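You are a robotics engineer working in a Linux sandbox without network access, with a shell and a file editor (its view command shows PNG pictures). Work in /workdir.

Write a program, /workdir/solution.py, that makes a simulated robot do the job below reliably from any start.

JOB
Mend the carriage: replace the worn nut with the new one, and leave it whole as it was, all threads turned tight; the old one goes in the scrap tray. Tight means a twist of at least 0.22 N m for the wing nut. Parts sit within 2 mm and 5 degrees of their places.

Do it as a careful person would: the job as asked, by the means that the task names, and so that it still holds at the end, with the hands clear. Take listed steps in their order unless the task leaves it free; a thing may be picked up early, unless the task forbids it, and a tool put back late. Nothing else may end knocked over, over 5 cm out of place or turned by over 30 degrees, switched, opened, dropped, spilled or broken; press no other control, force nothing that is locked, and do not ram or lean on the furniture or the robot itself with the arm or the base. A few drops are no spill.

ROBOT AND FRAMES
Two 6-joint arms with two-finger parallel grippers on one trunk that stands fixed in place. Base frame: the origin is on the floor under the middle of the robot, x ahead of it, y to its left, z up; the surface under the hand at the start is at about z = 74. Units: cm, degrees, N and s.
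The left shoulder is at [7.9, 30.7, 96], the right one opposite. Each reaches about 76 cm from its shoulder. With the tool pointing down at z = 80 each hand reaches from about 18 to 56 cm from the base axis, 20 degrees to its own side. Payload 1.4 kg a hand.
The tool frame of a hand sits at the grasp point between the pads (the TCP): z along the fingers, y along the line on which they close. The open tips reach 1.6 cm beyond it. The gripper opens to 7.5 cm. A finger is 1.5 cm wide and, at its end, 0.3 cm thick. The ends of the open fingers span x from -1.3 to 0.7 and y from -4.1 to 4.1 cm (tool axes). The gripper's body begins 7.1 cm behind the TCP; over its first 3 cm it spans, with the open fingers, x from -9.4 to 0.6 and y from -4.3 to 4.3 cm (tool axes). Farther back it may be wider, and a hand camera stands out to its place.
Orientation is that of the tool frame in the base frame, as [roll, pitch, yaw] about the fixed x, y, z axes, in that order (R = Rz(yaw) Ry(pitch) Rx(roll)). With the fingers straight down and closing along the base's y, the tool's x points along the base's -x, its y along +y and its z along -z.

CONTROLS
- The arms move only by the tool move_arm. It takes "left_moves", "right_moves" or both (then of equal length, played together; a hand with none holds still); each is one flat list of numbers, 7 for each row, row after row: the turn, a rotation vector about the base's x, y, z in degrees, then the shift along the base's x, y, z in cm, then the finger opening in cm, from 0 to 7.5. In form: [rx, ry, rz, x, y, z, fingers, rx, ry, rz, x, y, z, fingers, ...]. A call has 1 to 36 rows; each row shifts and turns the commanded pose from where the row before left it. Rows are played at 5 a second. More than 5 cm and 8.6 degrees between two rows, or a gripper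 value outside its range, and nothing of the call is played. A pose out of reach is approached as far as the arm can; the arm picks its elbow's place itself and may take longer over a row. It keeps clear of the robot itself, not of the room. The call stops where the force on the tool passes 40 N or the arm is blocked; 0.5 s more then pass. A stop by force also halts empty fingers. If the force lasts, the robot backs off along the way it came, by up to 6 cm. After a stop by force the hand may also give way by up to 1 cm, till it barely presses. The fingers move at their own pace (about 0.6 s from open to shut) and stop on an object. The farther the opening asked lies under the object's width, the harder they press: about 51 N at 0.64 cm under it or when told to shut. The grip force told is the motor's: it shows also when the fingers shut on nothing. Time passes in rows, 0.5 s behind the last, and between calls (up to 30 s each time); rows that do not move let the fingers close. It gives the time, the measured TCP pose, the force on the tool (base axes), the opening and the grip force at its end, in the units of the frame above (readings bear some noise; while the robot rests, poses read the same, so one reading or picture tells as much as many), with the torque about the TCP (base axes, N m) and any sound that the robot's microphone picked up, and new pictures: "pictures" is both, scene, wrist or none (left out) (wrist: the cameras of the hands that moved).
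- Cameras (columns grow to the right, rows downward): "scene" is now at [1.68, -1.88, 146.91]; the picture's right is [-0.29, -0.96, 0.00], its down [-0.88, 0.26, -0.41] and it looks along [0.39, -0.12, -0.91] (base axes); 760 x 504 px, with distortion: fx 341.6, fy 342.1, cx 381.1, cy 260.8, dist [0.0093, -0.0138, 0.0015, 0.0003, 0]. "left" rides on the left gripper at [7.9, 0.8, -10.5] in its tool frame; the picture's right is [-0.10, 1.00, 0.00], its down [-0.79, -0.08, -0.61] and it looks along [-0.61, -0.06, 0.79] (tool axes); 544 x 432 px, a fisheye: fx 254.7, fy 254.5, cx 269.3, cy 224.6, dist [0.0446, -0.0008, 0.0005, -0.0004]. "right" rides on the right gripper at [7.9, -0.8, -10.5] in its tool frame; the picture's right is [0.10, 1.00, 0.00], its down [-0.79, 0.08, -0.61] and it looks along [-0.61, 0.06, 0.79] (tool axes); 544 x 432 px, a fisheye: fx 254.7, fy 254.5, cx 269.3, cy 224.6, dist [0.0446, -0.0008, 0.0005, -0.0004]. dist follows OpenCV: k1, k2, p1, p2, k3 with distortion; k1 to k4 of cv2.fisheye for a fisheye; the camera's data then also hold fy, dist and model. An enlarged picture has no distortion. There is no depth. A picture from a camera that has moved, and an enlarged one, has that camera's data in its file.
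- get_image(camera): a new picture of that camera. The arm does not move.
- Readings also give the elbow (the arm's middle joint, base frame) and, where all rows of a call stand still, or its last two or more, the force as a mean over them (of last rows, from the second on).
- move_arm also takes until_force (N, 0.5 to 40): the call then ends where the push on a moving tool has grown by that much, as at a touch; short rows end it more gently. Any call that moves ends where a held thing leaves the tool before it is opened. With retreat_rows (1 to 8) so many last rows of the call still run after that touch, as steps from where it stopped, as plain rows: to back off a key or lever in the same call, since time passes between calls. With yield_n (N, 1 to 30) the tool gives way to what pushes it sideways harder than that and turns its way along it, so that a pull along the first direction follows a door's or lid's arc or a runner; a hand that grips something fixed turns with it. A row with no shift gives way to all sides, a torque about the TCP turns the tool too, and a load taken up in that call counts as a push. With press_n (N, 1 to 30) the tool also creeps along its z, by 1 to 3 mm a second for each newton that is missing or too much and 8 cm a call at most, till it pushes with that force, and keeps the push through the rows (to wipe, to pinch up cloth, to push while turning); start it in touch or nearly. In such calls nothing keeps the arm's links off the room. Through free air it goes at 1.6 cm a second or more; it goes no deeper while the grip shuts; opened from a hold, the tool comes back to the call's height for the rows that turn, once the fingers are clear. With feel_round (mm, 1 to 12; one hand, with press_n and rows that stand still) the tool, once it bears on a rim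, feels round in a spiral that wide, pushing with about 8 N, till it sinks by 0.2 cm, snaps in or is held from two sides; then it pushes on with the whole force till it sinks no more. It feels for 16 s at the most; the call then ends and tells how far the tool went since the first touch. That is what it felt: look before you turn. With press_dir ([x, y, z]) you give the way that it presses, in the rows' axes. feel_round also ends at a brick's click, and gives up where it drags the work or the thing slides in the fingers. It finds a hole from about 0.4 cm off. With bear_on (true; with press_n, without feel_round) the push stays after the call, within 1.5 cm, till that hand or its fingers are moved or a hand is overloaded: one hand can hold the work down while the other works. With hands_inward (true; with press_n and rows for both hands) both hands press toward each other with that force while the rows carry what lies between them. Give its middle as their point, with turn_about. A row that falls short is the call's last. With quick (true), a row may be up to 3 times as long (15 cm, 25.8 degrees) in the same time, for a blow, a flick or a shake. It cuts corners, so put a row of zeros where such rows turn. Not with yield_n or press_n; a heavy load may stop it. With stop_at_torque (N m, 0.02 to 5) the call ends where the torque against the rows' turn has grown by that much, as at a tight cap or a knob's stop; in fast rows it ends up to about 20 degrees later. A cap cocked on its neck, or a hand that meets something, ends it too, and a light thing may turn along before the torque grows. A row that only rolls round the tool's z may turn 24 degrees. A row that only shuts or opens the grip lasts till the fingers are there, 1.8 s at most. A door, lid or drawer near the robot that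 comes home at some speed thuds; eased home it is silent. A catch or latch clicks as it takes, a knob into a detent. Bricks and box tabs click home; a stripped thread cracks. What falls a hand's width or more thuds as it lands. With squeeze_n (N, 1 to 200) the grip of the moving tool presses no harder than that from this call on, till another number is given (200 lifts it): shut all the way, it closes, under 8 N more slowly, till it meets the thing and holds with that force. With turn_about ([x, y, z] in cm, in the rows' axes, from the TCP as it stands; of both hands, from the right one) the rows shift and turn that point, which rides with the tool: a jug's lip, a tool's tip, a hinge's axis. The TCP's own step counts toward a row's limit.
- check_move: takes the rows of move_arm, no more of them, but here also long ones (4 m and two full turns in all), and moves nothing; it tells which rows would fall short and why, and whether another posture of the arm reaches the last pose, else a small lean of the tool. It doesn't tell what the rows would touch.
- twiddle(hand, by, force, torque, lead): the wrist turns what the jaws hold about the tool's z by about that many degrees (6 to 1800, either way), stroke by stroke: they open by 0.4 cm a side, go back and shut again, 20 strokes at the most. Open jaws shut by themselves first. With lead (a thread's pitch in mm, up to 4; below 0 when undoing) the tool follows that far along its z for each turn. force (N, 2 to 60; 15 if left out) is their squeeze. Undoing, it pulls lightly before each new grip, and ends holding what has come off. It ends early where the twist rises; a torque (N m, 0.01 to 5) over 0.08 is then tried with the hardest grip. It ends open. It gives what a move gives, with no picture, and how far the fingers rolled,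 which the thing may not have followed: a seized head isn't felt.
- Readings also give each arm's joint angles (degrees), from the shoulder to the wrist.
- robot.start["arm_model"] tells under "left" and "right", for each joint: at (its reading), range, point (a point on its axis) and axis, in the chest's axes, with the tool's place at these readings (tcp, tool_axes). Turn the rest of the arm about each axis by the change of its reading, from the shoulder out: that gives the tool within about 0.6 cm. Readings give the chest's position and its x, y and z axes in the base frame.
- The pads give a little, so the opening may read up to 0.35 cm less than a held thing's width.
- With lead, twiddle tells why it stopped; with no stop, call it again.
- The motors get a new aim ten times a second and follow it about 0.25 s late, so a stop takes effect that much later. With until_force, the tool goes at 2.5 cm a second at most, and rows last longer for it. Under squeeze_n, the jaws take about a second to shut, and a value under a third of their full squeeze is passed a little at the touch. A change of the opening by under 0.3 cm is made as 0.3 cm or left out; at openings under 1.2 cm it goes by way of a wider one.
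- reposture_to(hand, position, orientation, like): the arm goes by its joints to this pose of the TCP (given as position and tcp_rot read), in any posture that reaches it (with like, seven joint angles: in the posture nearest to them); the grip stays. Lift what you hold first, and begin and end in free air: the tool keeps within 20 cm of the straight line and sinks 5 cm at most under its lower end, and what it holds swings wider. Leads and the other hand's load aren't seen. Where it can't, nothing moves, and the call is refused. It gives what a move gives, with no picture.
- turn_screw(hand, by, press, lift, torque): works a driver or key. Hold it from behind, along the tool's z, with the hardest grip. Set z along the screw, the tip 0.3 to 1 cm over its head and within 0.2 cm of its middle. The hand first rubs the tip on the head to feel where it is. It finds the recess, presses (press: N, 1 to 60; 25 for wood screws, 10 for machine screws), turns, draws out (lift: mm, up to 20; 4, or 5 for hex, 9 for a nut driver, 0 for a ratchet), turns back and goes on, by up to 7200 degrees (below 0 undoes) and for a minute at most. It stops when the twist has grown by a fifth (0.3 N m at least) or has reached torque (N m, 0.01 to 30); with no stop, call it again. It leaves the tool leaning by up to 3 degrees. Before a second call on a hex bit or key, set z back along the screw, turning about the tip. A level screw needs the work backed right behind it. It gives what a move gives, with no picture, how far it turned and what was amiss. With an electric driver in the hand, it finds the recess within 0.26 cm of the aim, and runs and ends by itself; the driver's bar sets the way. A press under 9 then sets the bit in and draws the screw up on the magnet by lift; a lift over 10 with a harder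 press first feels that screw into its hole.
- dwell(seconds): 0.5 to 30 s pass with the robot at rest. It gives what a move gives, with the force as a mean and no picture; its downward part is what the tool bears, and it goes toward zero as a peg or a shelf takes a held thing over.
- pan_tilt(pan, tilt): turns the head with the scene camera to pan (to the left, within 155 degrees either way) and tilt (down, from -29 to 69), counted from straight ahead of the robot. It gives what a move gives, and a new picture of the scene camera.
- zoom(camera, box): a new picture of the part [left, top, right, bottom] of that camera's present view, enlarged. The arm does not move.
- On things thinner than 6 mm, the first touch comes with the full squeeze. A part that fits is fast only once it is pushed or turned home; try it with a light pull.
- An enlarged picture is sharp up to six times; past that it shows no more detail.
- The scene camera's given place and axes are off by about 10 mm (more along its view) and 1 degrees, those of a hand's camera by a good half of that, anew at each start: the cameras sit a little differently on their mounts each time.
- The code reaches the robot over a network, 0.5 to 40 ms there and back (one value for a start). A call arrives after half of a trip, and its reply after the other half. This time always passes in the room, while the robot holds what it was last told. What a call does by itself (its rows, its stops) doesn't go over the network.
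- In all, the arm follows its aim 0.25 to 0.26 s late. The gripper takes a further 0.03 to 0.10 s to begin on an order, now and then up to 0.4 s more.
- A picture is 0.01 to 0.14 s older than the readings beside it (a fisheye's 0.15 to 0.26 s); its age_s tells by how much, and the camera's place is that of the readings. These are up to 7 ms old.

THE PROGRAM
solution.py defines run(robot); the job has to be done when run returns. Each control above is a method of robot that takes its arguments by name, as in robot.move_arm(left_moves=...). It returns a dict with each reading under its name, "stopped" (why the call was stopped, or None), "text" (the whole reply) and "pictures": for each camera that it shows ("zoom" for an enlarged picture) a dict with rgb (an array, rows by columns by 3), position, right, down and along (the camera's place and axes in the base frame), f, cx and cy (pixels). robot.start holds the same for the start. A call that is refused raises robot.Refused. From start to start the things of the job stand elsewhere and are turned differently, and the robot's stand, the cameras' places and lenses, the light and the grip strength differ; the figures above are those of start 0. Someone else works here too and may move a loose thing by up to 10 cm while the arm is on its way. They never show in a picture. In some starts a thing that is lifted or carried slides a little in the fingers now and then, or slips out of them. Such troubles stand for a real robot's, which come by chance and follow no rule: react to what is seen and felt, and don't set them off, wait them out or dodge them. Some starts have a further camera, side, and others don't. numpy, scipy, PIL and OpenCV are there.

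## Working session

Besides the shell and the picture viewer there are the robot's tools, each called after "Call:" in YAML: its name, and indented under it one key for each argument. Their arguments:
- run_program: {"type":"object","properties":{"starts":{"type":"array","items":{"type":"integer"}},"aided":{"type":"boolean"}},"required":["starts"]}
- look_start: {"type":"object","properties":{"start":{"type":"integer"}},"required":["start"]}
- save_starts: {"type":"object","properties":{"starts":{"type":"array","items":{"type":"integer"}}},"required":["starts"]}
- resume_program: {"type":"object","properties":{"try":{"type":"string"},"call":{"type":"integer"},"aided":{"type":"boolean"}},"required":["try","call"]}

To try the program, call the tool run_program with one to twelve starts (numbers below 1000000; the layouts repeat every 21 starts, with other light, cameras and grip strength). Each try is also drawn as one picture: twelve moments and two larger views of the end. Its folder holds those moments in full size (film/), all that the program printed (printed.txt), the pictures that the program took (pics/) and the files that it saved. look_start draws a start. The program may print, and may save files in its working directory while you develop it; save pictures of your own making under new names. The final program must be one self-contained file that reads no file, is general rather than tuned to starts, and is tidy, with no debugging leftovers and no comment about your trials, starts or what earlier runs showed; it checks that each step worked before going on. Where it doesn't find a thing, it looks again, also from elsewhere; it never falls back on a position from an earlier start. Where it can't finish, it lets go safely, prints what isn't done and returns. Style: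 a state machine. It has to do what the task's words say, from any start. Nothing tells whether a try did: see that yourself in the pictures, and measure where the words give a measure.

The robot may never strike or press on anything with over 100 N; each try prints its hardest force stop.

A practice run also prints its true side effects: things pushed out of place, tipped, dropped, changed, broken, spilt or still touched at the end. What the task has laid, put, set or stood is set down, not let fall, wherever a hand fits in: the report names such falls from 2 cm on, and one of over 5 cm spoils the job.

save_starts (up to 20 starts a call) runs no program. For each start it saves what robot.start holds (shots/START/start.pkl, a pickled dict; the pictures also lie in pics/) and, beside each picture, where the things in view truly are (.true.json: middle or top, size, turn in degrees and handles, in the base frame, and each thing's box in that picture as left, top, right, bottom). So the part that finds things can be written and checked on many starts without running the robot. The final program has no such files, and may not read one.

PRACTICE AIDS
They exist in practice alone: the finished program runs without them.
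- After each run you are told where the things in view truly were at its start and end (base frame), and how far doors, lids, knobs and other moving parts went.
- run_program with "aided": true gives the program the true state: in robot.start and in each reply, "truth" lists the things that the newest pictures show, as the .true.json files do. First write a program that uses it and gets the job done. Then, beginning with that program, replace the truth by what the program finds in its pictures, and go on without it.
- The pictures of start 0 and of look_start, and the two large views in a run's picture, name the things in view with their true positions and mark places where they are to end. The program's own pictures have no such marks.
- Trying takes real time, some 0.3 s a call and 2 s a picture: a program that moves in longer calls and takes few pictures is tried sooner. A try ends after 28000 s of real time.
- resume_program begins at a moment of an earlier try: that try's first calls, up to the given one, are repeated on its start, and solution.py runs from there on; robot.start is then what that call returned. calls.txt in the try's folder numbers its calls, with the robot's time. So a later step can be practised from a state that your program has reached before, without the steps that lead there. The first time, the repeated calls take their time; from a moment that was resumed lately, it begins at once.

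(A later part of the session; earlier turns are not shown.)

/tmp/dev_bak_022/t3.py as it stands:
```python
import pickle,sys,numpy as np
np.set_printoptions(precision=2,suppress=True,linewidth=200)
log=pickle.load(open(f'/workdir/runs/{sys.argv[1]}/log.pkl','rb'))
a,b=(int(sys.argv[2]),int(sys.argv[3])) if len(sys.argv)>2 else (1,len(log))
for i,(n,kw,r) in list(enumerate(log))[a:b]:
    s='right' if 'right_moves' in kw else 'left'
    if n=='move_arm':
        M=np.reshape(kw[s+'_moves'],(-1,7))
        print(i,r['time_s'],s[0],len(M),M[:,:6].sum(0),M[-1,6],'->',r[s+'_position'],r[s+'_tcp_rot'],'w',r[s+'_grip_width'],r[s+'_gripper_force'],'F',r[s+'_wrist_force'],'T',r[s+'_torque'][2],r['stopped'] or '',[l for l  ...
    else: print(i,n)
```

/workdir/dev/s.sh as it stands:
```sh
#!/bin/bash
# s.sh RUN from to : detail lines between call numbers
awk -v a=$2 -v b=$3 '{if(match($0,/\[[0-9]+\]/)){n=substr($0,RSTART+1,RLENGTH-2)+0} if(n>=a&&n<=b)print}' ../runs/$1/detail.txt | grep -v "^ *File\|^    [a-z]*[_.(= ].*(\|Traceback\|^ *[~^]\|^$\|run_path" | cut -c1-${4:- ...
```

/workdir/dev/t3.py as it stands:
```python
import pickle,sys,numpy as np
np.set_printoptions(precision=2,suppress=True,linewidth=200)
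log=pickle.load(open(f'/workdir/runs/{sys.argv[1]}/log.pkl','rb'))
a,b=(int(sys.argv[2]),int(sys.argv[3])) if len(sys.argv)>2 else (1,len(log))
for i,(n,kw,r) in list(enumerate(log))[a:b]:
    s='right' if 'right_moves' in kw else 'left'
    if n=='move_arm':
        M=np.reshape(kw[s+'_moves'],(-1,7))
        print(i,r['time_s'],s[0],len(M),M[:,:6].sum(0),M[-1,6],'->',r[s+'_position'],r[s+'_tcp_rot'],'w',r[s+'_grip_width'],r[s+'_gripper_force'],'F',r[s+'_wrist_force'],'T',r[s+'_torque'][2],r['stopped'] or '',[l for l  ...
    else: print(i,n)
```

Call:
run_program:
  starts: [195,210,212,214,215,217,219,221,223,225,227,229]
  aided: true

```text
start 195: the program ran to its end; ended at 1359 s after 986 calls; force stops 0; side effects: none; picture: runs/043_start195/film.png
truly, at the start (base frame, cm): new nut middle [61.5, 14.6, 76.0], turned -122.0 degrees; keeper plate middle [48.5, 12.0, 78.4], turned -90.0 degrees; wing nut middle [48.5, 18.4, 79.9], turned -90.0 degrees; wing nut middle [48.5, 5.6, 79.9], turned -90.0 degrees; worn nut middle [48.5, 12.0, 79.2], turned -90.0 degrees; scrap tray top [51.0, -24.0, 74.4], turned -93.0 degrees; scrap tray middle [51.0, -24.0, 75.4], turned -93.0 degrees
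truly, at the end (base frame, cm): new nut middle [48.5, 11.9, 79.2], turned -91.0 degrees; keeper plate middle [48.5, 11.9, 78.4], turned -90.0 degrees; wing nut middle [48.5, 18.4, 79.9], turned -40.0 degrees; wing nut middle [48.5, 5.6, 79.9], turned -59.0 degrees; worn nut middle [51.8, -24.0, 76.4], turned -129.0 degrees; scrap tray top [51.0, -24.0, 74.4], turned -93.0 degrees; scrap tray middle [51.0, -24.0, 75.4], turned -93.0 degrees
put_on_plate: the left arm was stopped: stopped in row 9 (left hand): the held thing left the tool; the commanded pose is now the measured one
  at call 487
recover: the keeper plate slipped out of the fingers

start 210: the program ran to its end; ended at 1241 s after 912 calls; force stops 0; side effects: none; picture: runs/043_start210/film.png
truly, at the start (base frame, cm): new nut middle [62.6, -0.2, 76.0], turned -75.0 degrees; keeper plate middle [48.5, -8.0, 78.4], turned -90.0 degrees; wing nut middle [48.5, -1.6, 79.9], turned -90.0 degrees; wing nut middle [48.5, -14.4, 79.9], turned -90.0 degrees; worn nut middle [48.5, -8.0, 79.2], turned -90.0 degrees; scrap tray top [51.0, -44.0, 74.4], turned -93.0 degrees; scrap tray middle [51.0, -44.0, 75.4], turned -93.0 degrees
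truly, at the end (base frame, cm): new nut middle [48.5, -8.0, 79.2], turned -89.0 degrees; keeper plate middle [48.5, -7.9, 78.4], turned -90.0 degrees; wing nut middle [48.5, -1.6, 79.9], turned -175.0 degrees; wing nut middle [48.5, -14.4, 79.9], turned 165.0 degrees; worn nut middle [51.3, -44.1, 76.4], turned -129.0 degrees; scrap tray top [51.0, -44.0, 74.4], turned -93.0 degrees; scrap tray middle [51.0, -44.0, 75.4], turned -93.0 degrees
take_off_plate: the right arm was stopped: stopped in row 11 (right hand): the held thing left the tool; the commanded pose is now the measured one
  at call 346
recover: the keeper plate slipped out of the fingers

start 212: the program ran to its end; ended at 1322 s after 930 calls; force stops 0; side effects: none; picture: runs/043_start212/film.png
truly, at the start (base frame, cm): new nut middle [63.4, 18.3, 76.0], turned -161.0 degrees; keeper plate middle [48.5, -3.0, 78.4], turned -90.0 degrees; wing nut middle [48.5, 3.4, 79.9], turned -90.0 degrees; wing nut middle [48.5, -9.4, 79.9], turned -90.0 degrees; worn nut middle [48.5, -3.0, 79.2], turned -90.0 degrees; scrap tray top [51.0, -39.0, 74.4], turned -93.0 degrees; scrap tray middle [51.0, -39.0, 75.4], turned -93.0 degrees
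truly, at the end (base frame, cm): new nut middle [48.5, -3.0, 79.2], turned -91.0 degrees; keeper plate middle [48.6, -3.0, 78.4], turned -90.0 degrees; wing nut middle [48.5, 3.4, 79.9], turned -49.0 degrees; wing nut middle [48.5, -9.4, 79.9], turned 159.0 degrees; worn nut middle [51.3, -39.1, 76.4], turned -133.0 degrees; scrap tray top [51.0, -39.0, 74.4], turned -93.0 degrees; scrap tray middle [51.0, -39.0, 75.4], turned -93.0 degrees
put_on_plate: the keeper plate is not where it was
  at call 464

start 214: the program ran to its end; ended at 1310 s after 935 calls; force stops 0; side effects: none; picture: runs/043_start214/film.png
truly, at the start (base frame, cm): new nut middle [34.4, 23.9, 76.0], turned -9.0 degrees; keeper plate middle [48.5, 12.0, 78.4], turned -90.0 degrees; wing nut middle [48.5, 18.4, 79.9], turned -90.0 degrees; wing nut middle [48.5, 5.6, 79.9], turned -90.0 degrees; worn nut middle [48.5, 12.0, 79.2], turned -90.0 degrees; scrap tray top [51.0, -24.0, 74.4], turned -93.0 degrees; scrap tray middle [51.0, -24.0, 75.4], turned -93.0 degrees
truly, at the end (base frame, cm): new nut middle [48.5, 12.0, 79.2], turned -90.0 degrees; keeper plate middle [48.5, 12.0, 78.4], turned -90.0 degrees; wing nut middle [48.5, 18.4, 79.9], turned -46.0 degrees; wing nut middle [48.5, 5.6, 79.9], turned -60.0 degrees; worn nut middle [51.8, -24.0, 76.4], turned -117.0 degrees; scrap tray top [51.0, -24.0, 74.4], turned -93.0 degrees; scrap tray middle [51.0, -24.0, 75.4], turned -93.0 degrees; leaflet middle [70.8, 26.0, 87.3], turned -89.0 degrees
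take_off_plate: the left arm was stopped: stopped in row 3 (left hand): the held thing left the tool; the commanded pose is now the measured one
  at call 350
recover: the keeper plate slipped out of the fingers

start 215: the program ran to its end; ended at 1679 s after 1293 calls; force stops 0; side effects: none; picture: runs/043_start215/film.png
truly, at the start (base frame, cm): new nut middle [51.8, 33.1, 76.0], turned -32.0 degrees; keeper plate middle [48.5, 2.0, 78.4], turned -90.0 degrees; wing nut middle [48.5, 8.4, 79.9], turned -90.0 degrees; wing nut middle [48.5, -4.4, 79.9], turned -90.0 degrees; worn nut middle [48.5, 2.0, 79.2], turned -90.0 degrees; scrap tray top [51.0, -34.0, 74.4], turned -93.0 degrees; scrap tray middle [51.0, -34.0, 75.4], turned -93.0 degrees
truly, at the end (base frame, cm): new nut middle [48.5, 2.0, 79.2], turned -90.0 degrees; keeper plate middle [48.5, 2.0, 78.4], turned -90.0 degrees; wing nut middle [48.5, 8.4, 79.9], turned -41.0 degrees; wing nut middle [48.5, -4.4, 79.9], turned -163.0 degrees; worn nut middle [51.4, -34.2, 76.4], turned -122.0 degrees; scrap tray top [51.0, -34.0, 74.4], turned -93.0 degrees; scrap tray middle [51.0, -34.0, 75.4], turned -93.0 degrees
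seat_new_nut: the new nut is not where it was
  at call 406
seat_new_nut: the new nut does not go in
  at call 749

start 217: the program ran to its end; ended at 1332 s after 975 calls; force stops 0; side effects: none; picture: runs/043_start217/film.png
truly, at the start (base frame, cm): new nut middle [51.3, 31.3, 76.0], turned 41.0 degrees; keeper plate middle [48.5, 12.0, 78.4], turned -90.0 degrees; wing nut middle [48.5, 18.4, 79.9], turned -90.0 degrees; wing nut middle [48.5, 5.6, 79.9], turned -90.0 degrees; worn nut middle [48.5, 12.0, 79.2], turned -90.0 degrees; scrap tray top [51.0, -24.0, 74.4], turned -93.0 degrees; scrap tray middle [51.0, -24.0, 75.4], turned -93.0 degrees
truly, at the end (base frame, cm): new nut middle [48.5, 12.0, 79.2], turned 90.0 degrees; keeper plate middle [48.5, 12.0, 78.4], turned -90.0 degrees; wing nut middle [48.5, 18.4, 79.9], turned -44.0 degrees; wing nut middle [48.5, 5.6, 79.9], turned -67.0 degrees; worn nut middle [51.9, -24.0, 76.4], turned -129.0 degrees; scrap tray top [51.0, -24.0, 74.4], turned -93.0 degrees; scrap tray middle [51.0, -24.0, 75.4], turned -93.0 degrees

start 219: the program ran to its end; ended at 1282 s after 951 calls; force stops 0; side effects: none; picture: runs/043_start219/film.png
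truly, at the start (base frame, cm): new nut middle [40.8, 19.6, 76.0], turned 40.0 degrees; keeper plate middle [53.5, 17.0, 78.4], turned -90.0 degrees; wing nut middle [53.5, 23.4, 79.9], turned -90.0 degrees; wing nut middle [53.5, 10.6, 79.9], turned -90.0 degrees; worn nut middle [53.5, 17.0, 79.2], turned -90.0 degrees; scrap tray top [56.0, -19.0, 74.4], turned -93.0 degrees; scrap tray middle [56.0, -19.0, 75.4], turned -93.0 degrees
truly, at the end (base frame, cm): new nut middle [53.5, 17.1, 79.2], turned 91.0 degrees; keeper plate middle [53.5, 17.0, 78.4], turned -90.0 degrees; wing nut middle [53.5, 23.4, 79.9], turned -41.0 degrees; wing nut middle [53.5, 10.6, 79.9], turned -56.0 degrees; worn nut middle [56.4, -19.0, 76.4], turned -121.0 degrees; scrap tray top [56.0, -19.0, 74.4], turned -93.0 degrees; scrap tray middle [56.0, -19.0, 75.4], turned -93.0 degrees

start 221: the program ran to its end; ended at 1496 s after 1130 calls; force stops 0; side effects: none; picture: runs/043_start221/film.png
truly, at the start (base frame, cm): new nut middle [34.2, 20.6, 76.0], turned 153.0 degrees; keeper plate middle [53.5, 17.0, 78.4], turned -90.0 degrees; wing nut middle [53.5, 23.4, 79.9], turned -90.0 degrees; wing nut middle [53.5, 10.6, 79.9], turned -90.0 degrees; worn nut middle [53.5, 17.0, 79.2], turned -90.0 degrees; scrap tray top [56.0, -19.0, 74.4], turned -93.0 degrees; scrap tray middle [56.0, -19.0, 75.4], turned -93.0 degrees
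truly, at the end (base frame, cm): new nut middle [53.5, 17.1, 79.2], turned -88.0 degrees; keeper plate middle [53.4, 17.1, 78.4], turned -90.0 degrees; wing nut middle [53.5, 23.4, 79.9], turned -38.0 degrees; wing nut middle [53.5, 10.6, 79.9], turned -56.0 degrees; worn nut middle [56.5, -19.0, 76.4], turned -136.0 degrees; scrap tray top [56.0, -19.0, 74.4], turned -93.0 degrees; scrap tray middle [56.0, -19.0, 75.4], turned -93.0 degrees

start 223: the program ran to its end; ended at 1331 s after 949 calls; force stops 0; side effects: none; picture: runs/043_start223/film.png
truly, at the start (base frame, cm): new nut middle [58.5, 35.0, 76.0], turned -6.0 degrees; keeper plate middle [48.5, 2.0, 78.4], turned -90.0 degrees; wing nut middle [48.5, -4.4, 79.9], turned -90.0 degrees; worn nut middle [48.5, 2.0, 79.2], turned -90.0 degrees; scrap tray top [51.0, -34.0, 74.4], turned -93.0 degrees; scrap tray middle [51.0, -34.0, 75.4], turned -93.0 degrees
truly, at the end (base frame, cm): new nut middle [48.5, 1.9, 79.2], turned -90.0 degrees; keeper plate middle [48.5, 2.0, 78.4], turned -90.0 degrees; wing nut middle [48.5, 8.4, 79.9], turned -42.0 degrees; wing nut middle [48.5, -4.4, 79.9], turned 155.0 degrees; worn nut middle [51.4, -34.1, 76.4], turned -135.0 degrees; scrap tray top [51.0, -34.0, 74.4], turned -93.0 degrees; scrap tray middle [51.0, -34.0, 75.4], turned -93.0 degrees

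start 225: the program ran to its end; ended at 1433 s after 1049 calls; force stops 0; side effects: none; picture: runs/043_start225/film.png
truly, at the start (base frame, cm): new nut middle [39.9, 21.6, 76.0], turned 148.0 degrees; keeper plate middle [53.5, 7.0, 78.4], turned -90.0 degrees; wing nut middle [53.5, 13.4, 79.9], turned -90.0 degrees; wing nut middle [53.5, 0.6, 79.9], turned -90.0 degrees; worn nut middle [53.5, 7.0, 79.2], turned -90.0 degrees; scrap tray top [56.0, -29.0, 74.4], turned -93.0 degrees
truly, at the end (base frame, cm): new nut middle [53.5, 7.0, 79.2], turned 90.0 degrees; keeper plate middle [53.5, 7.0, 78.4], turned -89.0 degrees; wing nut middle [53.5, 13.4, 79.9], turned -50.0 degrees; wing nut middle [53.5, 0.6, 79.9], turned 13.0 degrees; worn nut middle [57.1, -29.1, 76.4], turned -122.0 degrees; scrap tray top [56.0, -29.0, 74.4], turned -93.0 degrees; scrap tray middle [56.0, -29.0, 75.4], turned -93.0 degrees

start 227: the program ran to its end; ended at 1004 s after 559 calls; force stops 0; side effects: none; picture: runs/043_start227/film.png
truly, at the start (base frame, cm): new nut middle [53.1, 32.8, 76.0], turned 135.0 degrees; keeper plate middle [53.5, 12.0, 78.4], turned -90.0 degrees; wing nut middle [53.5, 18.4, 79.9], turned -90.0 degrees; wing nut middle [53.5, 5.6, 79.9], turned -90.0 degrees; worn nut middle [53.5, 12.0, 79.2], turned -90.0 degrees; scrap tray top [56.0, -24.0, 74.4], turned -93.0 degrees; scrap tray middle [56.0, -24.0, 75.4], turned -93.0 degrees
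truly, at the end (base frame, cm): new nut middle [53.1, 32.8, 76.0], turned 135.0 degrees; keeper plate middle [53.5, 12.0, 78.4], turned -90.0 degrees; wing nut middle [53.5, 18.4, 79.9], turned -90.0 degrees; wing nut middle [62.9, 7.6, 74.8], turned -113.0 degrees; worn nut middle [53.5, 12.0, 79.2], turned -90.0 degrees; scrap tray top [56.0, -24.0, 74.4], turned -93.0 degrees; scrap tray middle [56.0, -24.0, 75.4], turned -93.0 degrees
take_off_wing_nuts: a wing nut is not seen on its stud
  at call 267
take_off_wing_nuts: the wing nut was not found
  at call 386
take_off_wing_nuts: the wing nut is not where it was
  at call 411
take_off_wing_nuts: the wing nut was not found
  at call 559
STOPPED

start 229: the program ran to its end; ended at 1281 s after 913 calls; force stops 0; side effects: none; picture: runs/043_start229/film.png
truly, at the start (base frame, cm): new nut middle [61.3, 17.4, 76.0], turned 74.0 degrees; keeper plate middle [48.5, -3.0, 78.4], turned -90.0 degrees; wing nut middle [48.5, 3.4, 79.9], turned -90.0 degrees; wing nut middle [48.5, -9.4, 79.9], turned -90.0 degrees; worn nut middle [48.5, -3.0, 79.2], turned -90.0 degrees; scrap tray top [51.0, -39.0, 74.4], turned -93.0 degrees; scrap tray middle [51.0, -39.0, 75.4], turned -93.0 degrees
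truly, at the end (base frame, cm): new nut middle [48.5, -3.1, 79.2], turned 90.0 degrees; keeper plate middle [48.6, -3.0, 78.4], turned -90.0 degrees; wing nut middle [48.5, 3.4, 79.9], turned -48.0 degrees; wing nut middle [48.5, -9.4, 79.9], turned 166.0 degrees; worn nut middle [51.4, -39.1, 76.4], turned -132.0 degrees; scrap tray top [51.0, -39.0, 74.4], turned -93.0 degrees; scrap tray middle [51.0, -39.0, 75.4], turned -93.0 degrees
```

```bash
cd /workdir/dev && grep -n "WINDOW" ../runs/043_start227/detail.txt; ./s.sh 043_start227 200 300 190 | head -70; python3 t3.py 043_start227 240 268 | cut -c1-200
```

```text
14:WINDOW left 24 -82.5 37.5
  [205] l wing nut 117 0.89 [-0.02 -6.41  5.34] h36.1 t1.1  [([53.5, 5.6, 80.5], 126.0, 0)]
    grip yaw -52 hub w 1.6 h 0.539 lag [0.08 0.   0.05] t 288.1
  [212] l wing nut 136 0.94 [-0.02 -6.43  5.33] h125.1 t0.8  [([53.5, 5.6, 80.5], -145.0, 0)]
    grip yaw -53 tips w 3.73 h 0.527 lag [ 0.07  0.   -0.13] t 298.6
  [219] l wing nut 113 0.88 [-0.01 -6.43  5.37] h35.6 t1.2  [([53.5, 5.6, 80.5], -54.0, 0)]
    grip yaw -53 hub w 1.6 h 0.572 lag [ 0.    0.   -0.41] t 313.0
    [225] tug 0.09 F [-0.2, 1.4, -6.5]
  [230] l wing nut 135 0.93 [-0.03 -6.44  5.4 ] h125.1 t0.8  [([53.5, 5.6, 80.6], 36.0, 0)]
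    grip yaw -53 tips w 3.73 h 0.601 lag [ 0.02  0.   -0.32] t 328.2
  [238] l wing nut 114 0.88 [-0.03 -6.42  5.43] h36.0 t1.2  [([53.5, 5.6, 80.6], 126.0, 0)]
    grip yaw -53 hub w 1.6 h 0.629 lag [ 0.    0.   -0.42] t 341.6
    [243] tug 0.18 F [0.0, 1.6, -6.0]
  [248] l wing nut 137 0.94 [-0.03 -6.44  5.47] h124.9 t0.7  [([53.5, 5.6, 80.6], -144.0, 0)]
    grip yaw -54 tips w 3.73 h 0.665 lag [ 0.    0.   -0.58] t 356.8
  [256] l wing nut 24 0.19 [ 0.01 -6.39  4.96] h35.0 t0.3  [([62.9, 7.6, 74.8], -113.0, 90)]
  [256] l wing nut 25 0.20 [-0.16 -6.48  4.96] h24.0 t0.2  [([62.9, 7.6, 74.8], -113.0, 90)]
  [259] l carriage 44 1.00 off [-0.12 -0.32 -0.33  0.03 -0.09 -0.08]
  [260] l wing nut 20 0.16 [ 0.01 -6.39  4.96] h39.1 t0.4  [([62.9, 7.6, 74.8], -113.0, 90)]
  [260] l wing nut 23 0.19 [-0.15 -6.47  4.95] h23.8 t0.2  [([62.9, 7.6, 74.8], -113.0, 90)]
  [263] l carriage 44 1.00 off [-0.18 -0.31 -0.37  0.04 -0.07 -0.07]
  [264] l wing nut 23 0.17 [-0.01 -6.41  4.94] h32.4 t0.4  [([62.9, 7.6, 74.8], -113.0, 90)]
  [264] l wing nut 24 0.20 [-0.07 -6.55  4.88] h24.2 t0.2  [([62.9, 7.6, 74.8], -113.0, 90)]
  [267] l carriage 44 1.00 off [-0.21 -0.25 -0.38  0.03 -0.07 -0.08]
take_off_wing_nuts: a wing nut is not seen on its stud
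  TB look < grip < undo < take_off_wing_nuts < run
  at call 267
  [272] l carriage 126 1.00 off [-0.09 -0.16 -0.48  0.02 -0.24 -0.06]
  [274] l wing nut 26 0.21 [-0.   -6.4   5.55] h85.6 t0.3  [([62.9, 7.6, 74.8], -113.0, 90)]
  [274] l wing nut 29 0.22 [ 0.1  -6.22  5.58] h69.0 t0.1  [([62.9, 7.6, 74.8], -113.0, 90)]
  [275] l wing nut 20 0.37 [ -3.08 -36.46   0.02] h-170.9 t0.3  [([62.9, 7.6, 74.8], -113.0, 90)]
  [276] l wing nut 41 0.62 [ -2.74 -34.53   1.13] h-175.8 t60.4  [([62.9, 7.6, 74.8], -113.0, 90)]
  [277] l wing nut 11 0.13 [-2.53 -3.93  1.3 ] h124.4 t0.2  [([53.5, 18.4, 79.9], -90.0, 0)]
  [278] l wing nut 44 0.35 [-0.17 -5.56  4.78] h-162.3 t3.3  [([62.9, 7.6, 74.8], -113.0, 90)]
  [283] l wing nut 24 0.18 [-0.   -6.37  5.68] h132.5 t0.5  [([62.9, 7.6, 74.8], -113.0, 90)]
  [283] l wing nut 26 0.20 [-0.16 -6.24  5.68] h98.9 t0.6  [([62.9, 7.6, 74.8], -113.0, 90)]
  [284] l wing nut 35 0.49 [ -2.86 -34.02  -0.03] h-159.3 t0.0  [([62.9, 7.6, 74.8], -113.0, 90)]
  [285] l wing nut 43 0.61 [ -2.92 -32.35   1.51] h-151.5 t73.5  [([62.9, 7.6, 74.8], -113.0, 90)]
  [286] l wing nut 25 0.26 [-2.65 -3.89  1.28] h126.7 t2.7  [([53.5, 18.4, 79.9], -90.0, 0)]
  [287] l wing nut 10 0.45 [1.75 0.9  4.86] h149.8 t1.0  [([53.5, 18.4, 79.9], -90.0, 0)]
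  [292] l wing nut 21 0.16 [ 0.02 -6.39  5.36] h42.3 t0.3  [([62.9, 7.6, 74.8], -113.0, 90)]
  [292] l wing nut 24 0.18 [ 0.16 -6.49  5.11] h44.4 t0.2  [([62.9, 7.6, 74.8], -113.0, 90)]
  [293] l wing nut 29 0.41 [ -2.98 -39.42   0.16] h-153.8 t0.2  [([62.9, 7.6, 74.8], -113.0, 90)]
  [294] l wing nut 22 0.46 [ -2.67 -45.83  -0.17] h156.4 t0.5  [([62.9, 7.6, 74.8], -113.0, 90)]
  [295] l wing nut 42 0.60 [ -2.95 -36.15   1.23] h-161.4 t74.6  [([62.9, 7.6, 74.8], -113.0, 90)]
  [296] l wing nut 34 0.29 [ -2.68 -40.68   2.33] h117.6 t28.2  [([62.9, 7.6, 74.8], -113.0, 90)]
  [297] l wing nut 16 0.17 [-2.97 -3.99  1.15] h125.6 t1.5  [([53.5, 18.4, 79.9], -90.0, 0)]
  [298] l wing nut 65 0.47 [-1.23 -6.17  5.02] h-90.5 t4.7  [([62.9, 7.6, 74.8], -113.0, 90)]
240 339.3 l 4 [-0.08 -0.29 -0.03  0.07 -0.03  0.53] 5.4 -> [53.17, 6.16, 81.42] [-177.5, 24.2, 128.8] w 5.42 0.1 F [-2.8, 0.3, -0.1] T 0.0  []
241 341.6 l 1 [0. 0. 0. 0. 0. 0.] 0.0 -> [53.16, 6.15, 81.56] [-177.4, 24.4, 128.7] w 1.6 30.8 F [2.8, -2.2, 0.0] T 0.0  []
242 344.6 l 12 [ 0.42  1.4  90.21  0.28 -1.02 -0.16] 0.0 -> [53.13, 5.25, 81.43] [-178.5, 22.3, -142.0] w 1.6 30.4 F [-4.4, 3.2, -0.1] T -0.08  []
243 346.4 l 6 [-0.   -0.01 -0.   -0.    0.01  2.3 ] 0.0 -> [53.13, 5.23, 81.61] [-179.7, 22.0, -142.0] w 1.6 31.3 F [0.0, 1.6, -6.0] T -0.04  []
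244 347.9 l 5 [ 0.    0.01  0.    0.   -0.01 -2.3 ] 0.0 -> [53.18, 5.26, 81.46] [-179.3, 22.6, -142.0] w 1.6 30.5 F [3.9, -3.4, 2.3] T 0.02  []
245 348.9 l 1 [0. 0. 0. 0. 0. 0.] 5.4 -> [53.48, 5.14, 81.45] [-178.5, 22.9, -141.6] w 5.4 0.1 F [4.0, -2.7, 1.5] T 0.05  []
246 351.0 l 8 [ -0.52  -1.42 -90.72  -0.04   0.89   0.48] 5.4 -> [53.55, 5.94, 82.31] [-177.9, 24.7, 128.0] w 5.4 0.0 F [-3.0, 0.6, 0.9] T 0.03  []
247 dwell
248 zoom
249 353.7 l 4 [ 0.05  0.08 -0.35 -0.27  0.21 -0.39] 5.4 -> [53.11, 6.22, 81.37] [-177.6, 24.0, 127.7] w 5.4 0.1 F [1.9, 0.0, 0.6] T 0.01  []
250 355.1 l 4 [-0.22 -0.38 -0.06  0.09 -0.01  0.56] 5.4 -> [53.19, 6.28, 81.74] [-177.6, 24.2, 127.8] w 5.4 0.1 F [-0.3, 0.1, -0.5] T 0.03  []
251 356.8 l 1 [0. 0. 0. 0. 0. 0.] 0.0 -> [53.12, 6.24, 81.82] [-177.5, 24.6, 127.7] w 3.73 30.7 F [-1.4, 0.8, 0.5] T 0.03  []
252 359.8 l 12 [ 0.67  1.83 91.12  0.23 -1.06 -0.12] 0.0 -> [53.42, 5.33, 82.05] [-178.1, 22.6, -141.3] w 3.73 30.5 F [-3.3, 2.4, 1.3] T 0.01  []
253 360.8 l 1 [0. 0. 0. 0. 0. 0.] 5.4 -> [53.51, 5.25, 82.18] [-178.0, 23.1, -141.4] w 5.42 0.1 F [-1.8, 1.5, -0.8] T -0.02  []
254 362.9 l 8 [ -0.52  -1.46 -90.17  -0.07   0.86  -0.57] 5.4 -> [53.51, 6.02, 81.65] [-177.9, 24.8, 128.9] w 5.42 0.0 F [-3.0, 0.2, 0.0] T -0.01  []
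255 dwell
256 zoom
257 365.5 l 1 [0. 0. 0. 0. 0. 0.] 5.4 -> [53.53, 6.02, 81.69] [-177.9, 24.8, 129.0] w 5.42 0.1 F [-2.5, 0.2, 0.5] T 0.0  []
258 dwell
259 zoom
260 zoom
261 368.1 l 1 [0. 0. 0. 0. 0. 0.] 5.4 -> [53.53, 6.02, 81.69] [-177.9, 24.8, 129.0] w 5.42 0.0 F [-2.5, 0.8, 0.2] T 0.01  []
262 dwell
263 zoom
264 zoom
265 370.8 l 1 [0. 0. 0. 0. 0. 0.] 5.4 -> [53.54, 6.02, 81.69] [-177.9, 24.8, 129.0] w 5.42 0.1 F [-2.2, 0.8, 0.3] T 0.01  []
266 dwell
267 zoom
```

```bash
cd /workdir/runs && for d in 025* 028* 030* 031* 032*; do if [ -s $d/printed.txt ] && grep -q "wing" $d/printed.txt; then echo "== $d"; grep -v "^ *at call\|regrip" $d/printed.txt | cut -c1-160 | head -8; fi; done; cd ../dev; diff <(sed -n '/def undo/,/def is_tight/p' bak/030/p7_states.py) <(sed -n '/def undo/,/def is_tight/p' p7_states.py)
```

```text
== 025_start1
STATE survey call 0 t 0.0 cpu 1
STATE take_off_wing_nuts call 36 t 28.6 cpu 8
STATE take_off_plate call 331 t 509.8 cpu 20
   # 352 stopped in row 3 (right hand): the held thing left the tool; the commanded pose is now the measured one
take_off_plate: the right arm was stopped: stopped in row 3 (right hand): the held thing left the tool; the commanded pose is now the measured one
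STATE take_off_plate call 357 t 535.6 cpu 21
STATE scrap_worn_nut call 399 t 577.7 cpu 22
STATE seat_new_nut call 426 t 610.9 cpu 23
== 025_start11
STATE survey call 0 t 0.0 cpu 1
STATE take_off_wing_nuts call 42 t 33.2 cpu 12
STATE take_off_plate call 348 t 519.0 cpu 25
STATE scrap_worn_nut call 388 t 561.2 cpu 27
STATE seat_new_nut call 445 t 630.1 cpu 29
  [464] INSERT new nut [ 0.77  0.59  0.51 -0.15  0.14  1.67] lag [-0.42 -0.01 -0.69] F [-3.3, 1.0, -3.0] [([53.4, 17.1, 80.7], 90.0, 1)]
  [468] INSERT new nut [ 3.28  1.66  0.24  1.39 -0.14  2.9 ] lag [-0.56  0.07 -1.09] F [1.6, -0.3, -1.0] [([55.1, 16.7, 81.2], 90.0, 4)]
  [476] INSERT new nut [ 5.64  2.33  0.23 -0.57  0.45  1.  ] lag [ 2.63 -0.76  3.41] F [7.3, -0.8, 9.6] [([53.1, 17.3, 80.1], 90.0, 6)]
== 025_start12
STATE survey call 0 t 0.0 cpu 1
STATE take_off_wing_nuts call 31 t 21.2 cpu 8
STATE take_off_plate call 231 t 402.1 cpu 17
STATE scrap_worn_nut call 264 t 438.4 cpu 18
STATE seat_new_nut call 300 t 485.8 cpu 20
  [320] INSERT new nut [ 0.31 -0.33 -0.61  0.26  0.07  1.72] lag [-0.65 -0.05 -0.87] F [-5.1, 2.6, -3.2] [([48.4, 11.9, 80.8], 90.0, 0)]
  [323] INSERT new nut [-4.57 -4.56  0.84 -0.22 -0.36  1.5 ] lag [-0.38  0.03 -0.79] F [-2.1, 1.2, -3.0] [([48.9, 12.1, 80.6], 91.0, 7)]
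  [329] INSERT new nut [-4.86 -5.06  0.    0.13 -0.08  1.35] lag [-0.45 -0.04 -0.82] F [-1.0, 0.7, -2.9] [([48.6, 11.9, 80.4], 90.0, 7)]
== 025_start13
STATE survey call 0 t 0.0 cpu 1
STATE take_off_wing_nuts call 28 t 21.0 cpu 6
STATE take_off_plate call 222 t 391.1 cpu 16
STATE scrap_worn_nut call 254 t 426.1 cpu 17
STATE seat_new_nut call 284 t 465.7 cpu 18
  [307] INSERT new nut [ 0.45 -0.29 -0.59  0.17  0.23  2.26] lag [-0.56  0.54  0.07] F [5.9, -3.9, -3.3] [([48.5, 2.2, 81.1], -91.0, 1)]
  [310] INSERT new nut [ 3.41  3.71  1.73 -0.52  0.23  0.92] lag [-0.52  0.4  -0.03] F [-5.3, 3.3, -3.6] [([48.0, 2.1, 80.1], -90.0, 5)]
  [317] INSERT new nut [ 4.3   3.56 -2.1  -0.58  0.33  1.05] lag [-0.57  0.23 -0.12] F [-1.4, 0.9, -2.1] [([48.0, 2.1, 80.1], -92.0, 6)]
== 025_start15
STATE survey call 0 t 0.0 cpu 1
STATE take_off_wing_nuts call 43 t 32.3 cpu 12
STATE take_off_plate call 349 t 523.7 cpu 25
STATE scrap_worn_nut call 380 t 559.6 cpu 26
STATE seat_new_nut call 414 t 604.4 cpu 27
  [436] INSERT new nut [ 0.91 -0.31  0.63  0.07  0.21  1.9 ] lag [-0.61  0.45 -0.87] F [-6.8, 3.1, -2.9] [([53.7, 7.1, 81.0], 90.0, 1)]
  [439] INSERT new nut [ 4.26  3.95 -0.43  0.19  0.24  1.58] lag [-0.28  0.51 -0.92] F [6.5, -3.2, -3.7] [([53.8, 7.1, 80.4], 89.0, 6)]
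  [443] INSERT new nut [ 4.92  4.97  0.22 -0.2   0.23  1.  ] lag [-0.18  0.54 -1.18] F [-1.5, 0.6, -3.3] [([53.5, 7.0, 80.1], 90.0, 7)]
== 025_start17
STATE survey call 0 t 0.0 cpu 1
STATE take_off_wing_nuts call 38 t 28.5 cpu 10
   # 203 stopped in row 6 (left hand): the held thing left the tool; the commanded pose is now the measured one
take_off_wing_nuts: the left arm was stopped: stopped in row 6 (left hand): the held thing left the tool; the commanded pose is now the measured one
STATE take_off_wing_nuts call 207 t 302.6 cpu 18
   # 218 stopped in row 12 (left hand): the held thing left the tool; the commanded pose is now the measured one
take_off_wing_nuts: the left arm was stopped: stopped in row 12 (left hand): the held thing left the tool; the commanded pose is now the measured one
STATE take_off_wing_nuts call 221 t 320.7 cpu 19
== 025_start18
STATE survey call 0 t 0.0 cpu 1
STATE take_off_wing_nuts call 37 t 28.9 cpu 10
STATE take_off_plate call 250 t 427.7 cpu 19
STATE scrap_worn_nut call 283 t 464.2 cpu 20
STATE seat_new_nut call 316 t 508.1 cpu 22
  [340] INSERT new nut [ 0.03 -0.06 -0.69  0.17  0.07  2.69] lag [-1.18  0.26 -1.57] F [2.5, -1.1, -3.8] [([48.7, 12.0, 81.8], 89.0, 0)]
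  [343] INSERT new nut [4.18 4.03 0.03 0.06 0.04 2.23] lag [-0.94  0.18 -0.86] F [-6.6, 3.7, -2.6] [([48.8, 11.8, 81.4], 90.0, 6)]
  [347] INSERT new nut [ 4.7   4.96  0.05 -0.17  0.09  1.23] lag [-0.9   0.14 -0.87] F [-1.5, 1.4, -2.5] [([48.6, 11.9, 80.2], 90.0, 7)]
== 025_start19
STATE survey call 0 t 0.0 cpu 1
STATE take_off_wing_nuts call 29 t 22.7 cpu 6
STATE take_off_plate call 227 t 393.4 cpu 16
STATE scrap_worn_nut call 263 t 434.8 cpu 16
STATE seat_new_nut call 293 t 468.8 cpu 18
  [314] INSERT new nut [-0.31  0.2   0.95 -0.15 -0.17  2.45] lag [-0.65  0.92 -1.08] F [-6.4, 6.1, -2.6] [([48.7, -2.8, 81.4], 91.0, 0)]
  [317] INSERT new nut [-3.78 -3.94  0.56  0.13 -0.09  1.47] lag [-0.52  0.75 -1.1 ] F [-2.6, 1.8, -2.6] [([48.4, -2.9, 80.4], 90.0, 6)]
  [324] INSERT new nut [-4.82 -5.23 -0.39  0.57 -0.41  0.88] lag [-0.55  0.65 -1.25] F [0.1, 0.5, -2.1] [([48.2, -2.8, 80.0], 90.0, 7)]
== 025_start2
STATE survey call 0 t 0.0 cpu 1
STATE take_off_wing_nuts call 32 t 21.4 cpu 7
STATE take_off_plate call 233 t 397.5 cpu 17
STATE scrap_worn_nut call 271 t 442.4 cpu 18
STATE seat_new_nut call 299 t 474.6 cpu 19
  [324] INSERT new nut [ 0.99 -1.33  1.18  0.59  0.78  2.77] lag [-0.51  0.58 -1.34] F [-4.3, 2.1, -2.8] [([49.0, -2.4, 81.9], 90.0, 2)]
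  [327] INSERT new nut [ 4.78 -4.75  2.63  0.2   0.03  1.66] lag [-0.51  0.5  -1.12] F [0.3, 0.0, -3.2] [([48.5, -3.2, 80.8], 89.0, 7)]
  [332] INSERT new nut [ 4.76 -5.48  0.19  0.16  0.06  1.25] lag [-0.64  0.62 -1.55] F [1.3, -1.2, -2.3] [([48.4, -3.2, 80.3], 86.0, 8)]
== 025_start3
STATE survey call 0 t 0.0 cpu 1
STATE take_off_wing_nuts call 38 t 30.5 cpu 11
STATE take_off_plate call 260 t 438.1 cpu 20
STATE scrap_worn_nut call 298 t 483.1 cpu 21
STATE seat_new_nut call 326 t 516.0 cpu 22
  [348] INSERT new nut [-0.82 -0.08 -0.15 -0.16 -0.66  2.47] lag [-0.43  0.22 -0.12] F [-7.6, 6.7, -3.4] [([48.8, -2.5, 81.6], -90.0, 1)]
  [351] INSERT new nut [-3.91 -3.03  0.41  0.15 -0.35  1.24] lag [-0.26  0.16 -0.37] F [6.7, -4.6, -3.7] [([48.4, -2.8, 80.1], -90.0, 5)]
  [358] INSERT new nut [-4.19 -3.59 -0.12  0.47 -0.32  1.27] lag [-0.29  0.   -0.3 ] F [7.5, -5.7, -3.1] [([48.1, -2.8, 80.0], -90.0, 6)]
== 025_start5
STATE survey call 0 t 0.0 cpu 1
STATE take_off_wing_nuts call 30 t 20.6 cpu 7
STATE take_off_plate call 229 t 396.1 cpu 17
STATE scrap_worn_nut call 264 t 433.8 cpu 18
STATE seat_new_nut call 295 t 473.4 cpu 19
  [314] INSERT new nut [ 1.46 -0.8   0.61  0.37  0.74  2.73] lag [-0.49  0.27 -0.59] F [4.5, -2.4, -1.4] [([48.8, 2.6, 81.6], -90.0, 2)]
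  [317] INSERT new nut [ 3.33  2.33 -0.16 -0.6   0.61  0.94] lag [-0.3   0.31 -0.87] F [1.3, -0.5, -2.9] [([48.0, 2.5, 80.0], -90.0, 4)]
  [324] INSERT new nut [ 3.65  1.32  0.05 -0.51  0.32  1.15] lag [-0.51  0.21 -0.95] F [-1.6, 0.7, -2.2] [([48.1, 2.2, 80.2], -90.0, 4)]
== 025_start7
STATE survey call 0 t 0.0 cpu 1
STATE take_off_wing_nuts call 38 t 30.3 cpu 10
STATE take_off_plate call 260 t 434.3 cpu 19
STATE scrap_worn_nut call 295 t 472.2 cpu 20
STATE seat_new_nut call 326 t 512.4 cpu 22
  [347] INSERT new nut [-0.27  0.99  0.06 -0.33 -0.41  2.77] lag [-0.65  0.17 -0.88] F [-3.3, 1.0, -2.7] [([48.9, 12.4, 81.8], 90.0, 1)]
  [350] INSERT new nut [ 4.51 -4.59 -0.34 -0.01  0.43  1.61] lag [-0.45  0.05 -0.69] F [-1.5, -0.2, -2.6] [([48.7, 11.7, 80.7], 90.0, 6)]
  [353] INSERT new nut [ 4.84 -4.9  -0.67  0.23  0.28  1.04] lag [-0.52  0.07 -0.91] F [5.8, -2.6, -3.6] [([48.4, 12.0, 80.0], 90.0, 7)]
== 028_start17
take_off_wing_nuts: the grip on a wing nut missed
put_on_wing_nuts: the grip on a wing nut missed
put_on_wing_nuts: the grip on a wing nut missed
put_on_wing_nuts: the grip on a wing nut missed
STOPPED
== 030_start105
take_off_wing_nuts: the right arm was stopped: stopped in row 1 (right hand): the force on the tool passed its limit at 40 N (the readings are from after the st
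== 030_start106
take_off_wing_nuts: the wing nut does not stand where it was put
take_off_wing_nuts: the wing nut was not found
take_off_wing_nuts: the wing nut was not found
take_off_wing_nuts: the wing nut was not found
STOPPED
== 030_start107
put_on_plate: the right arm was stopped: stopped in row 11 (right hand): the held thing left the tool; the commanded pose is now the measured one
recover: the keeper plate slipped out of the fingers
put_on_wing_nuts: the wing nut is not where it was
put_on_wing_nuts: the wing nut is not where it was
== 030_start118
take_off_wing_nuts: the left arm was stopped: stopped in row 6 (left hand): the held thing left the tool; the commanded pose is now the measured one
recover: the wing nut slipped out of the fingers
take_off_wing_nuts: the wing nut was not found
take_off_wing_nuts: the wing nut was not found
take_off_wing_nuts: the wing nut was not found
STOPPED
== 030_start17
seat_new_nut: the left arm was stopped: stopped in row 11 (left hand): the held thing left the tool; the commanded pose is now the measured one
recover: the new nut slipped out of the fingers
put_on_wing_nuts: the wing nut is not where it was
== 031_start114
put_on_wing_nuts: the wing nut is not seen in the fingers
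recover: the wing nut did not come up with the hand
put_on_wing_nuts: the wing nut was not found
put_on_wing_nuts: the wing nut was not found
put_on_wing_nuts: the wing nut was not found
STOPPED
== 031_start121
take_off_wing_nuts: the wing nut is not seen in the fingers
recover: the wing nut did not come up with the hand
== 031_start122
take_off_wing_nuts: the wing nut is not seen in the fingers
recover: the wing nut did not come up with the hand
seat_new_nut: the new nut is not where it was
== 032_start194
take_off_wing_nuts: the left arm was stopped: stopped in row 1 (left hand): the force on the tool passed its limit at 40 N (the readings are from after the stop
== 032_start195
take_off_wing_nuts: a wing nut is out of reach
take_off_wing_nuts: a wing nut is out of reach
take_off_wing_nuts: a wing nut is out of reach
take_off_wing_nuts: a wing nut is out of reach
STOPPED
== 032_start204
seat_new_nut: the left arm was stopped: stopped in row 9 (left hand): the held thing left the tool; the commanded pose is now the measured one
recover: the new nut slipped out of the fingers
seat_new_nut: the left arm was stopped: stopped in row 10 (left hand): the held thing left the tool; the commanded pose is now the measured one
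recover: the new nut slipped out of the fingers
put_on_plate: the wing nut has been moved
7c7
<             seated, nearly_off = self.height < .1, self.height > THREAD - .17
---
>             seated, nearly_off = self.height < .1, self.nearly_off
13c13
<                 off = nearly_off and self.by_tips and self.comes_off()
---
>                 off = nearly_off and not self.by_tips and self.comes_off()
17c17
<             arm.grip(self.wing.opening)
---
>             arm.grip(self.wing.grip.opening)
```

```bash
cd /workdir/runs && for d in 032* 043*; do echo "== $d"; awk '/STATE take_off_plate/{exit} /WINDOW/{print} /grip yaw/{if($8>0.6) printf "%s%.3f ",substr($4,1,1),$8} /tug/{printf "(%s) ",$3; if($3>1.0) print ""}' $d/detail.txt; done | cut -c1-200
```

```text
== 032_start189
WINDOW right 18 -67.5 112.5
(0.16) h0.613 (0.14) h0.672 (1.68) 
WINDOW right 18 -52.5 127.5
(0.16) h0.606 (0.17) h0.656 (2.00) 
== 032_start190
WINDOW right 18 -67.5 112.5
(0.17) h0.634 (0.06) h0.665 (1.74) 
WINDOW right 18 -15.0 105.0
(0.19) h0.623 (0.06) t0.645 h0.687 (0.13) t0.723 h0.748 (1.56) 
== 032_start191
WINDOW right 18 -60.0 120.0
(0.17) h0.603 (0.12) h0.667 (1.74) 
WINDOW left 18 -120.0 60.0
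h0.629 (0.16) (0.19) h0.655 (1.43) 
== 032_start192
WINDOW right 18 -67.5 112.5
(0.15) (0.18) h0.660 (1.49) 
WINDOW left 18 -120.0 60.0
h0.639 (0.07) h0.602 (0.07) h0.661 (1.73) 
== 032_start193
WINDOW left 18 -120.0 60.0
(0.12) (0.17) h0.629 (0.12) h0.691 (1.69) 
WINDOW left 18 -105.0 75.0
h0.602 (0.11) (0.10) h0.659 (0.08) h0.717 (1.54) 
== 032_start194
WINDOW right 18 -60.0 120.0
(0.21) (0.20) h0.653 (1.42) 
WINDOW left 18 -112.5 67.5
h0.634 (0.08) h0.607 (0.09) h0.677 (1.33) 
== 032_start195
== 032_start198
WINDOW left 18 -112.5 67.5
(0.19) (0.22) h0.641 (0.21) h0.691 (1.80) 
WINDOW left 18 -97.5 82.5
(0.23) h0.605 (0.20) h0.663 (0.18) h0.725 (1.71) 
== 032_start200
WINDOW left 18 -97.5 22.5
(0.06) h0.623 (0.13) t0.647 h0.681 (0.16) t0.711 h0.750 (1.52) 
WINDOW left 18 -97.5 82.5
h0.613 (0.15) h0.610 (0.16) h0.670 (0.15) h0.736 (1.39) 
== 032_start203
WINDOW right 18 -60.0 120.0
(0.15) (0.19) h0.654 (1.63) 
WINDOW left 18 -112.5 67.5
h0.632 (0.08) h0.611 (0.06) h0.671 (1.53) 
== 032_start204
WINDOW right 30 -15.0 82.5
h0.634 (0.07) t0.619 h0.658 (0.07) t0.680 h0.695 (2.16) 
WINDOW left 18 -112.5 67.5
h0.636 (0.20) (0.14) h0.656 (1.49) 
== 032_start206
WINDOW left 24 -82.5 37.5
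(0.18) t0.604 h0.638 (0.20) t0.675 h0.710 (1.64) 
WINDOW left 18 -105.0 75.0
h0.660 (0.11) h0.618 (0.08) h0.681 (1.41) 
== 043_start195
WINDOW left 18 -120.0 60.0
(0.10) (0.16) h0.626 (0.16) h0.677 (1.23) 
WINDOW left 18 -105.0 75.0
h0.602 (0.13) (0.16) h0.675 (0.14) h0.738 (1.45) 
== 043_start210
WINDOW right 18 -67.5 112.5
(0.14) h0.609 (0.17) h0.656 (1.66) 
WINDOW right 18 -60.0 120.0
(0.27) (0.22) h0.656 (0.22) h0.731 (1.59) 
== 043_start212
WINDOW right 18 -60.0 120.0
(0.17) h0.615 (0.16) h0.665 (1.75) 
WINDOW left 18 -120.0 60.0
h0.665 (0.23) (0.13) h0.662 (1.48) 
== 043_start214
WINDOW left 18 -120.0 60.0
h0.631 (0.07) (0.12) h0.647 (1.55) 
WINDOW left 18 -105.0 75.0
(0.17) (0.13) h0.631 (0.19) h0.693 (1.54) 
== 043_start215
WINDOW right 18 -60.0 120.0
(0.12) (0.15) h0.664 (1.57) 
WINDOW left 18 -112.5 67.5
h0.635 (0.11) h0.627 (0.05) h0.686 (1.62) 
== 043_start217
WINDOW left 18 -120.0 60.0
h0.609 (0.12) h0.601 (0.10) h0.660 (1.79) 
WINDOW left 18 -105.0 75.0
(0.20) (0.14) h0.633 (0.17) h0.703 (1.48) 
== 043_start219
WINDOW left 18 -112.5 67.5
(0.36) (0.18) h0.636 (0.30) h0.694 (1.98) 
WINDOW left 18 -97.5 82.5
(0.24) (0.28) h0.638 (0.20) h0.696 (1.67) 
== 043_start221
WINDOW left 18 -97.5 22.5
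(0.16) h0.618 (0.11) t0.645 h0.682 (0.08) t0.711 h0.739 (1.89) 
WINDOW left 18 -97.5 82.5
(0.05) h0.607 (0.12) h0.662 (0.11) h0.737 (1.43) 
== 043_start223
WINDOW right 18 -60.0 120.0
(0.17) (0.11) h0.645 (1.75) 
WINDOW left 18 -120.0 60.0
h0.621 (0.15) (0.14) h0.645 (1.34) 
== 043_start225
WINDOW right 30 -15.0 82.5
(0.20) h0.608 (0.21) t0.643 h0.672 (0.16) t0.702 h0.708 (1.98) 
WINDOW left 18 -112.5 67.5
(0.13) (0.19) h0.661 (0.17) h0.724 (1.44) 
== 043_start227
WINDOW left 24 -82.5 37.5
(0.09) t0.601 h0.629 (0.18) t0.665 == 043_start229
WINDOW right 18 -67.5 112.5
(0.08) (0.19) h0.651 (1.27) 
WINDOW left 18 -120.0 60.0
h0.631 (0.14) (0.12) h0.648 (1.75) 
```

```bash
cd /workdir/dev && grep -n "at call" ../runs/030_start106/printed.txt ../runs/030_start118/printed.txt | head -3;  grep -n "at call" ../runs/030_start118/printed.txt | head -1; grep -B14 -m1 "does not stand" ../runs/030_start106/detail.txt | cut -c1-190; grep -B10 -m1 "take_off_wing_nuts: the left" ../runs/030_start118/detail.txt | cut -c1-190; echo; for d in ../runs/030*; do echo $d; awk '/STATE take_off_plate/{exit} /wing nut.*held/{print}' $d/detail.txt | awk 'NR==1||1{print}' | sed 's/\[(.*//' | cut -c1-130 | awk '{print}' | head -8; done | grep -c .
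```

```text
../runs/030_start106/printed.txt:2:  at call 178
../runs/030_start106/printed.txt:4:  at call 274
../runs/030_start106/printed.txt:6:  at call 370
2:  at call 263
    grip yaw -68 tips w 3.71 h 0.583 lag [0.   0.   0.18] t 196.3
    [143] tug 0.09 F [-2.5, -0.6, -6.3]
  [148] r wing nut 104 0.95 [ 0.   -6.39  5.44] h110.4 t0.8  [([48.5, -14.4, 80.5], 21.0, 0)]
    grip yaw -67 tips w 3.71 h 0.635 lag [0.   0.   0.06] t 213.6
    [152] tug 0.10 F [-4.1, -0.9, -10.5]
  [157] r wing nut 104 0.95 [-0.   -6.4   5.51] h110.9 t0.6  [([48.5, -14.4, 80.6], -159.0, 0)]
    grip yaw -67 tips w 3.71 h 0.711 lag [0.   0.   0.19] t 229.2
    [160] tug 1.47 F [-4.6, -1.6, -1.1]
  [163] r wing nut 81 0.94 [-0.15 -6.53  7.14] h-68.5 t0.8 held, slid [-0.19  0.21  0.85  0.09 -0.01  0.02] [([48.3, -14.5, 82.2], 21.0, 1)]
  [167] r wing nut 78 0.92 [  0.16 -16.23   1.98] h-166.4 t0.2 held, slid [ 0.08 -0.25 -0.33 -0.03 -0.   -0.03] [([48.6, -24.1, 77.2], -76.0, 1)]
  [172] r wing nut 4 0.06 [  0.44 -16.34   0.21] h-166.3 t0.1 held, slid [-0.1   0.03 -0.01 -0.41 -0.01  0.63] [([48.2, -24.6, 78.2], 114.0, 127)]
  [173] r wing nut 6 0.10 [  0.57 -16.18   0.23] h-168.5 t20.5 held, slid [-2.09 20.52 -2.23 -0.58 -0.13  0.66] [([48.2, -24.6, 78.2], 114.0, 127)]
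  [177] r wing nut 30 0.28 [  0.56 -15.98  -0.02] h-156.6 t0.6  [([48.1, -24.2, 75.1], 103.0, 180)]
  [178] r wing nut 34 0.32 [  0.58 -15.98  -0.06] h-157.1 t0.4  [([48.1, -24.2, 75.1], 103.0, 180)]
take_off_wing_nuts: the wing nut does not stand where it was put
  [235] l wing nut 100 0.96 [0.03 6.38 5.25] h61.5 t0.9  [([48.5, 8.4, 80.4], -29.0, 0)]
    grip yaw -121 tips w 3.74 h 0.450 lag [0.   0.   0.47] t 386.7
  [242] l wing nut 101 0.98 [0.04 6.39 5.31] h60.9 t1.0  [([48.5, 8.4, 80.5], 151.0, 0)]
    grip yaw -122 tips w 3.74 h 0.512 lag [0.   0.   0.68] t 401.2
  [249] l wing nut 99 0.98 [0.04 6.39 5.38] h61.9 t0.9  [([48.5, 8.4, 80.5], -29.0, 0)]
    grip yaw -121 tips w 3.74 h 0.577 lag [0.   0.05 0.66] t 415.6
    [253] tug 0.25 F [-1.5, 1.1, -6.5]
  [258] l wing nut 100 0.98 [0.03 6.39 5.44] h61.7 t1.0  [([48.5, 8.4, 80.6], 151.0, 0)]
    grip yaw -121 tips w 3.72 h 0.637 lag [0.   0.   0.75] t 434.1
   # 263 stopped in row 6 (left hand): the held thing left the tool; the commanded pose is now the measured one
take_off_wing_nuts: the left arm was stopped: stopped in row 6 (left hand): the held thing left the tool; the commanded pose is now the measured one

80
```

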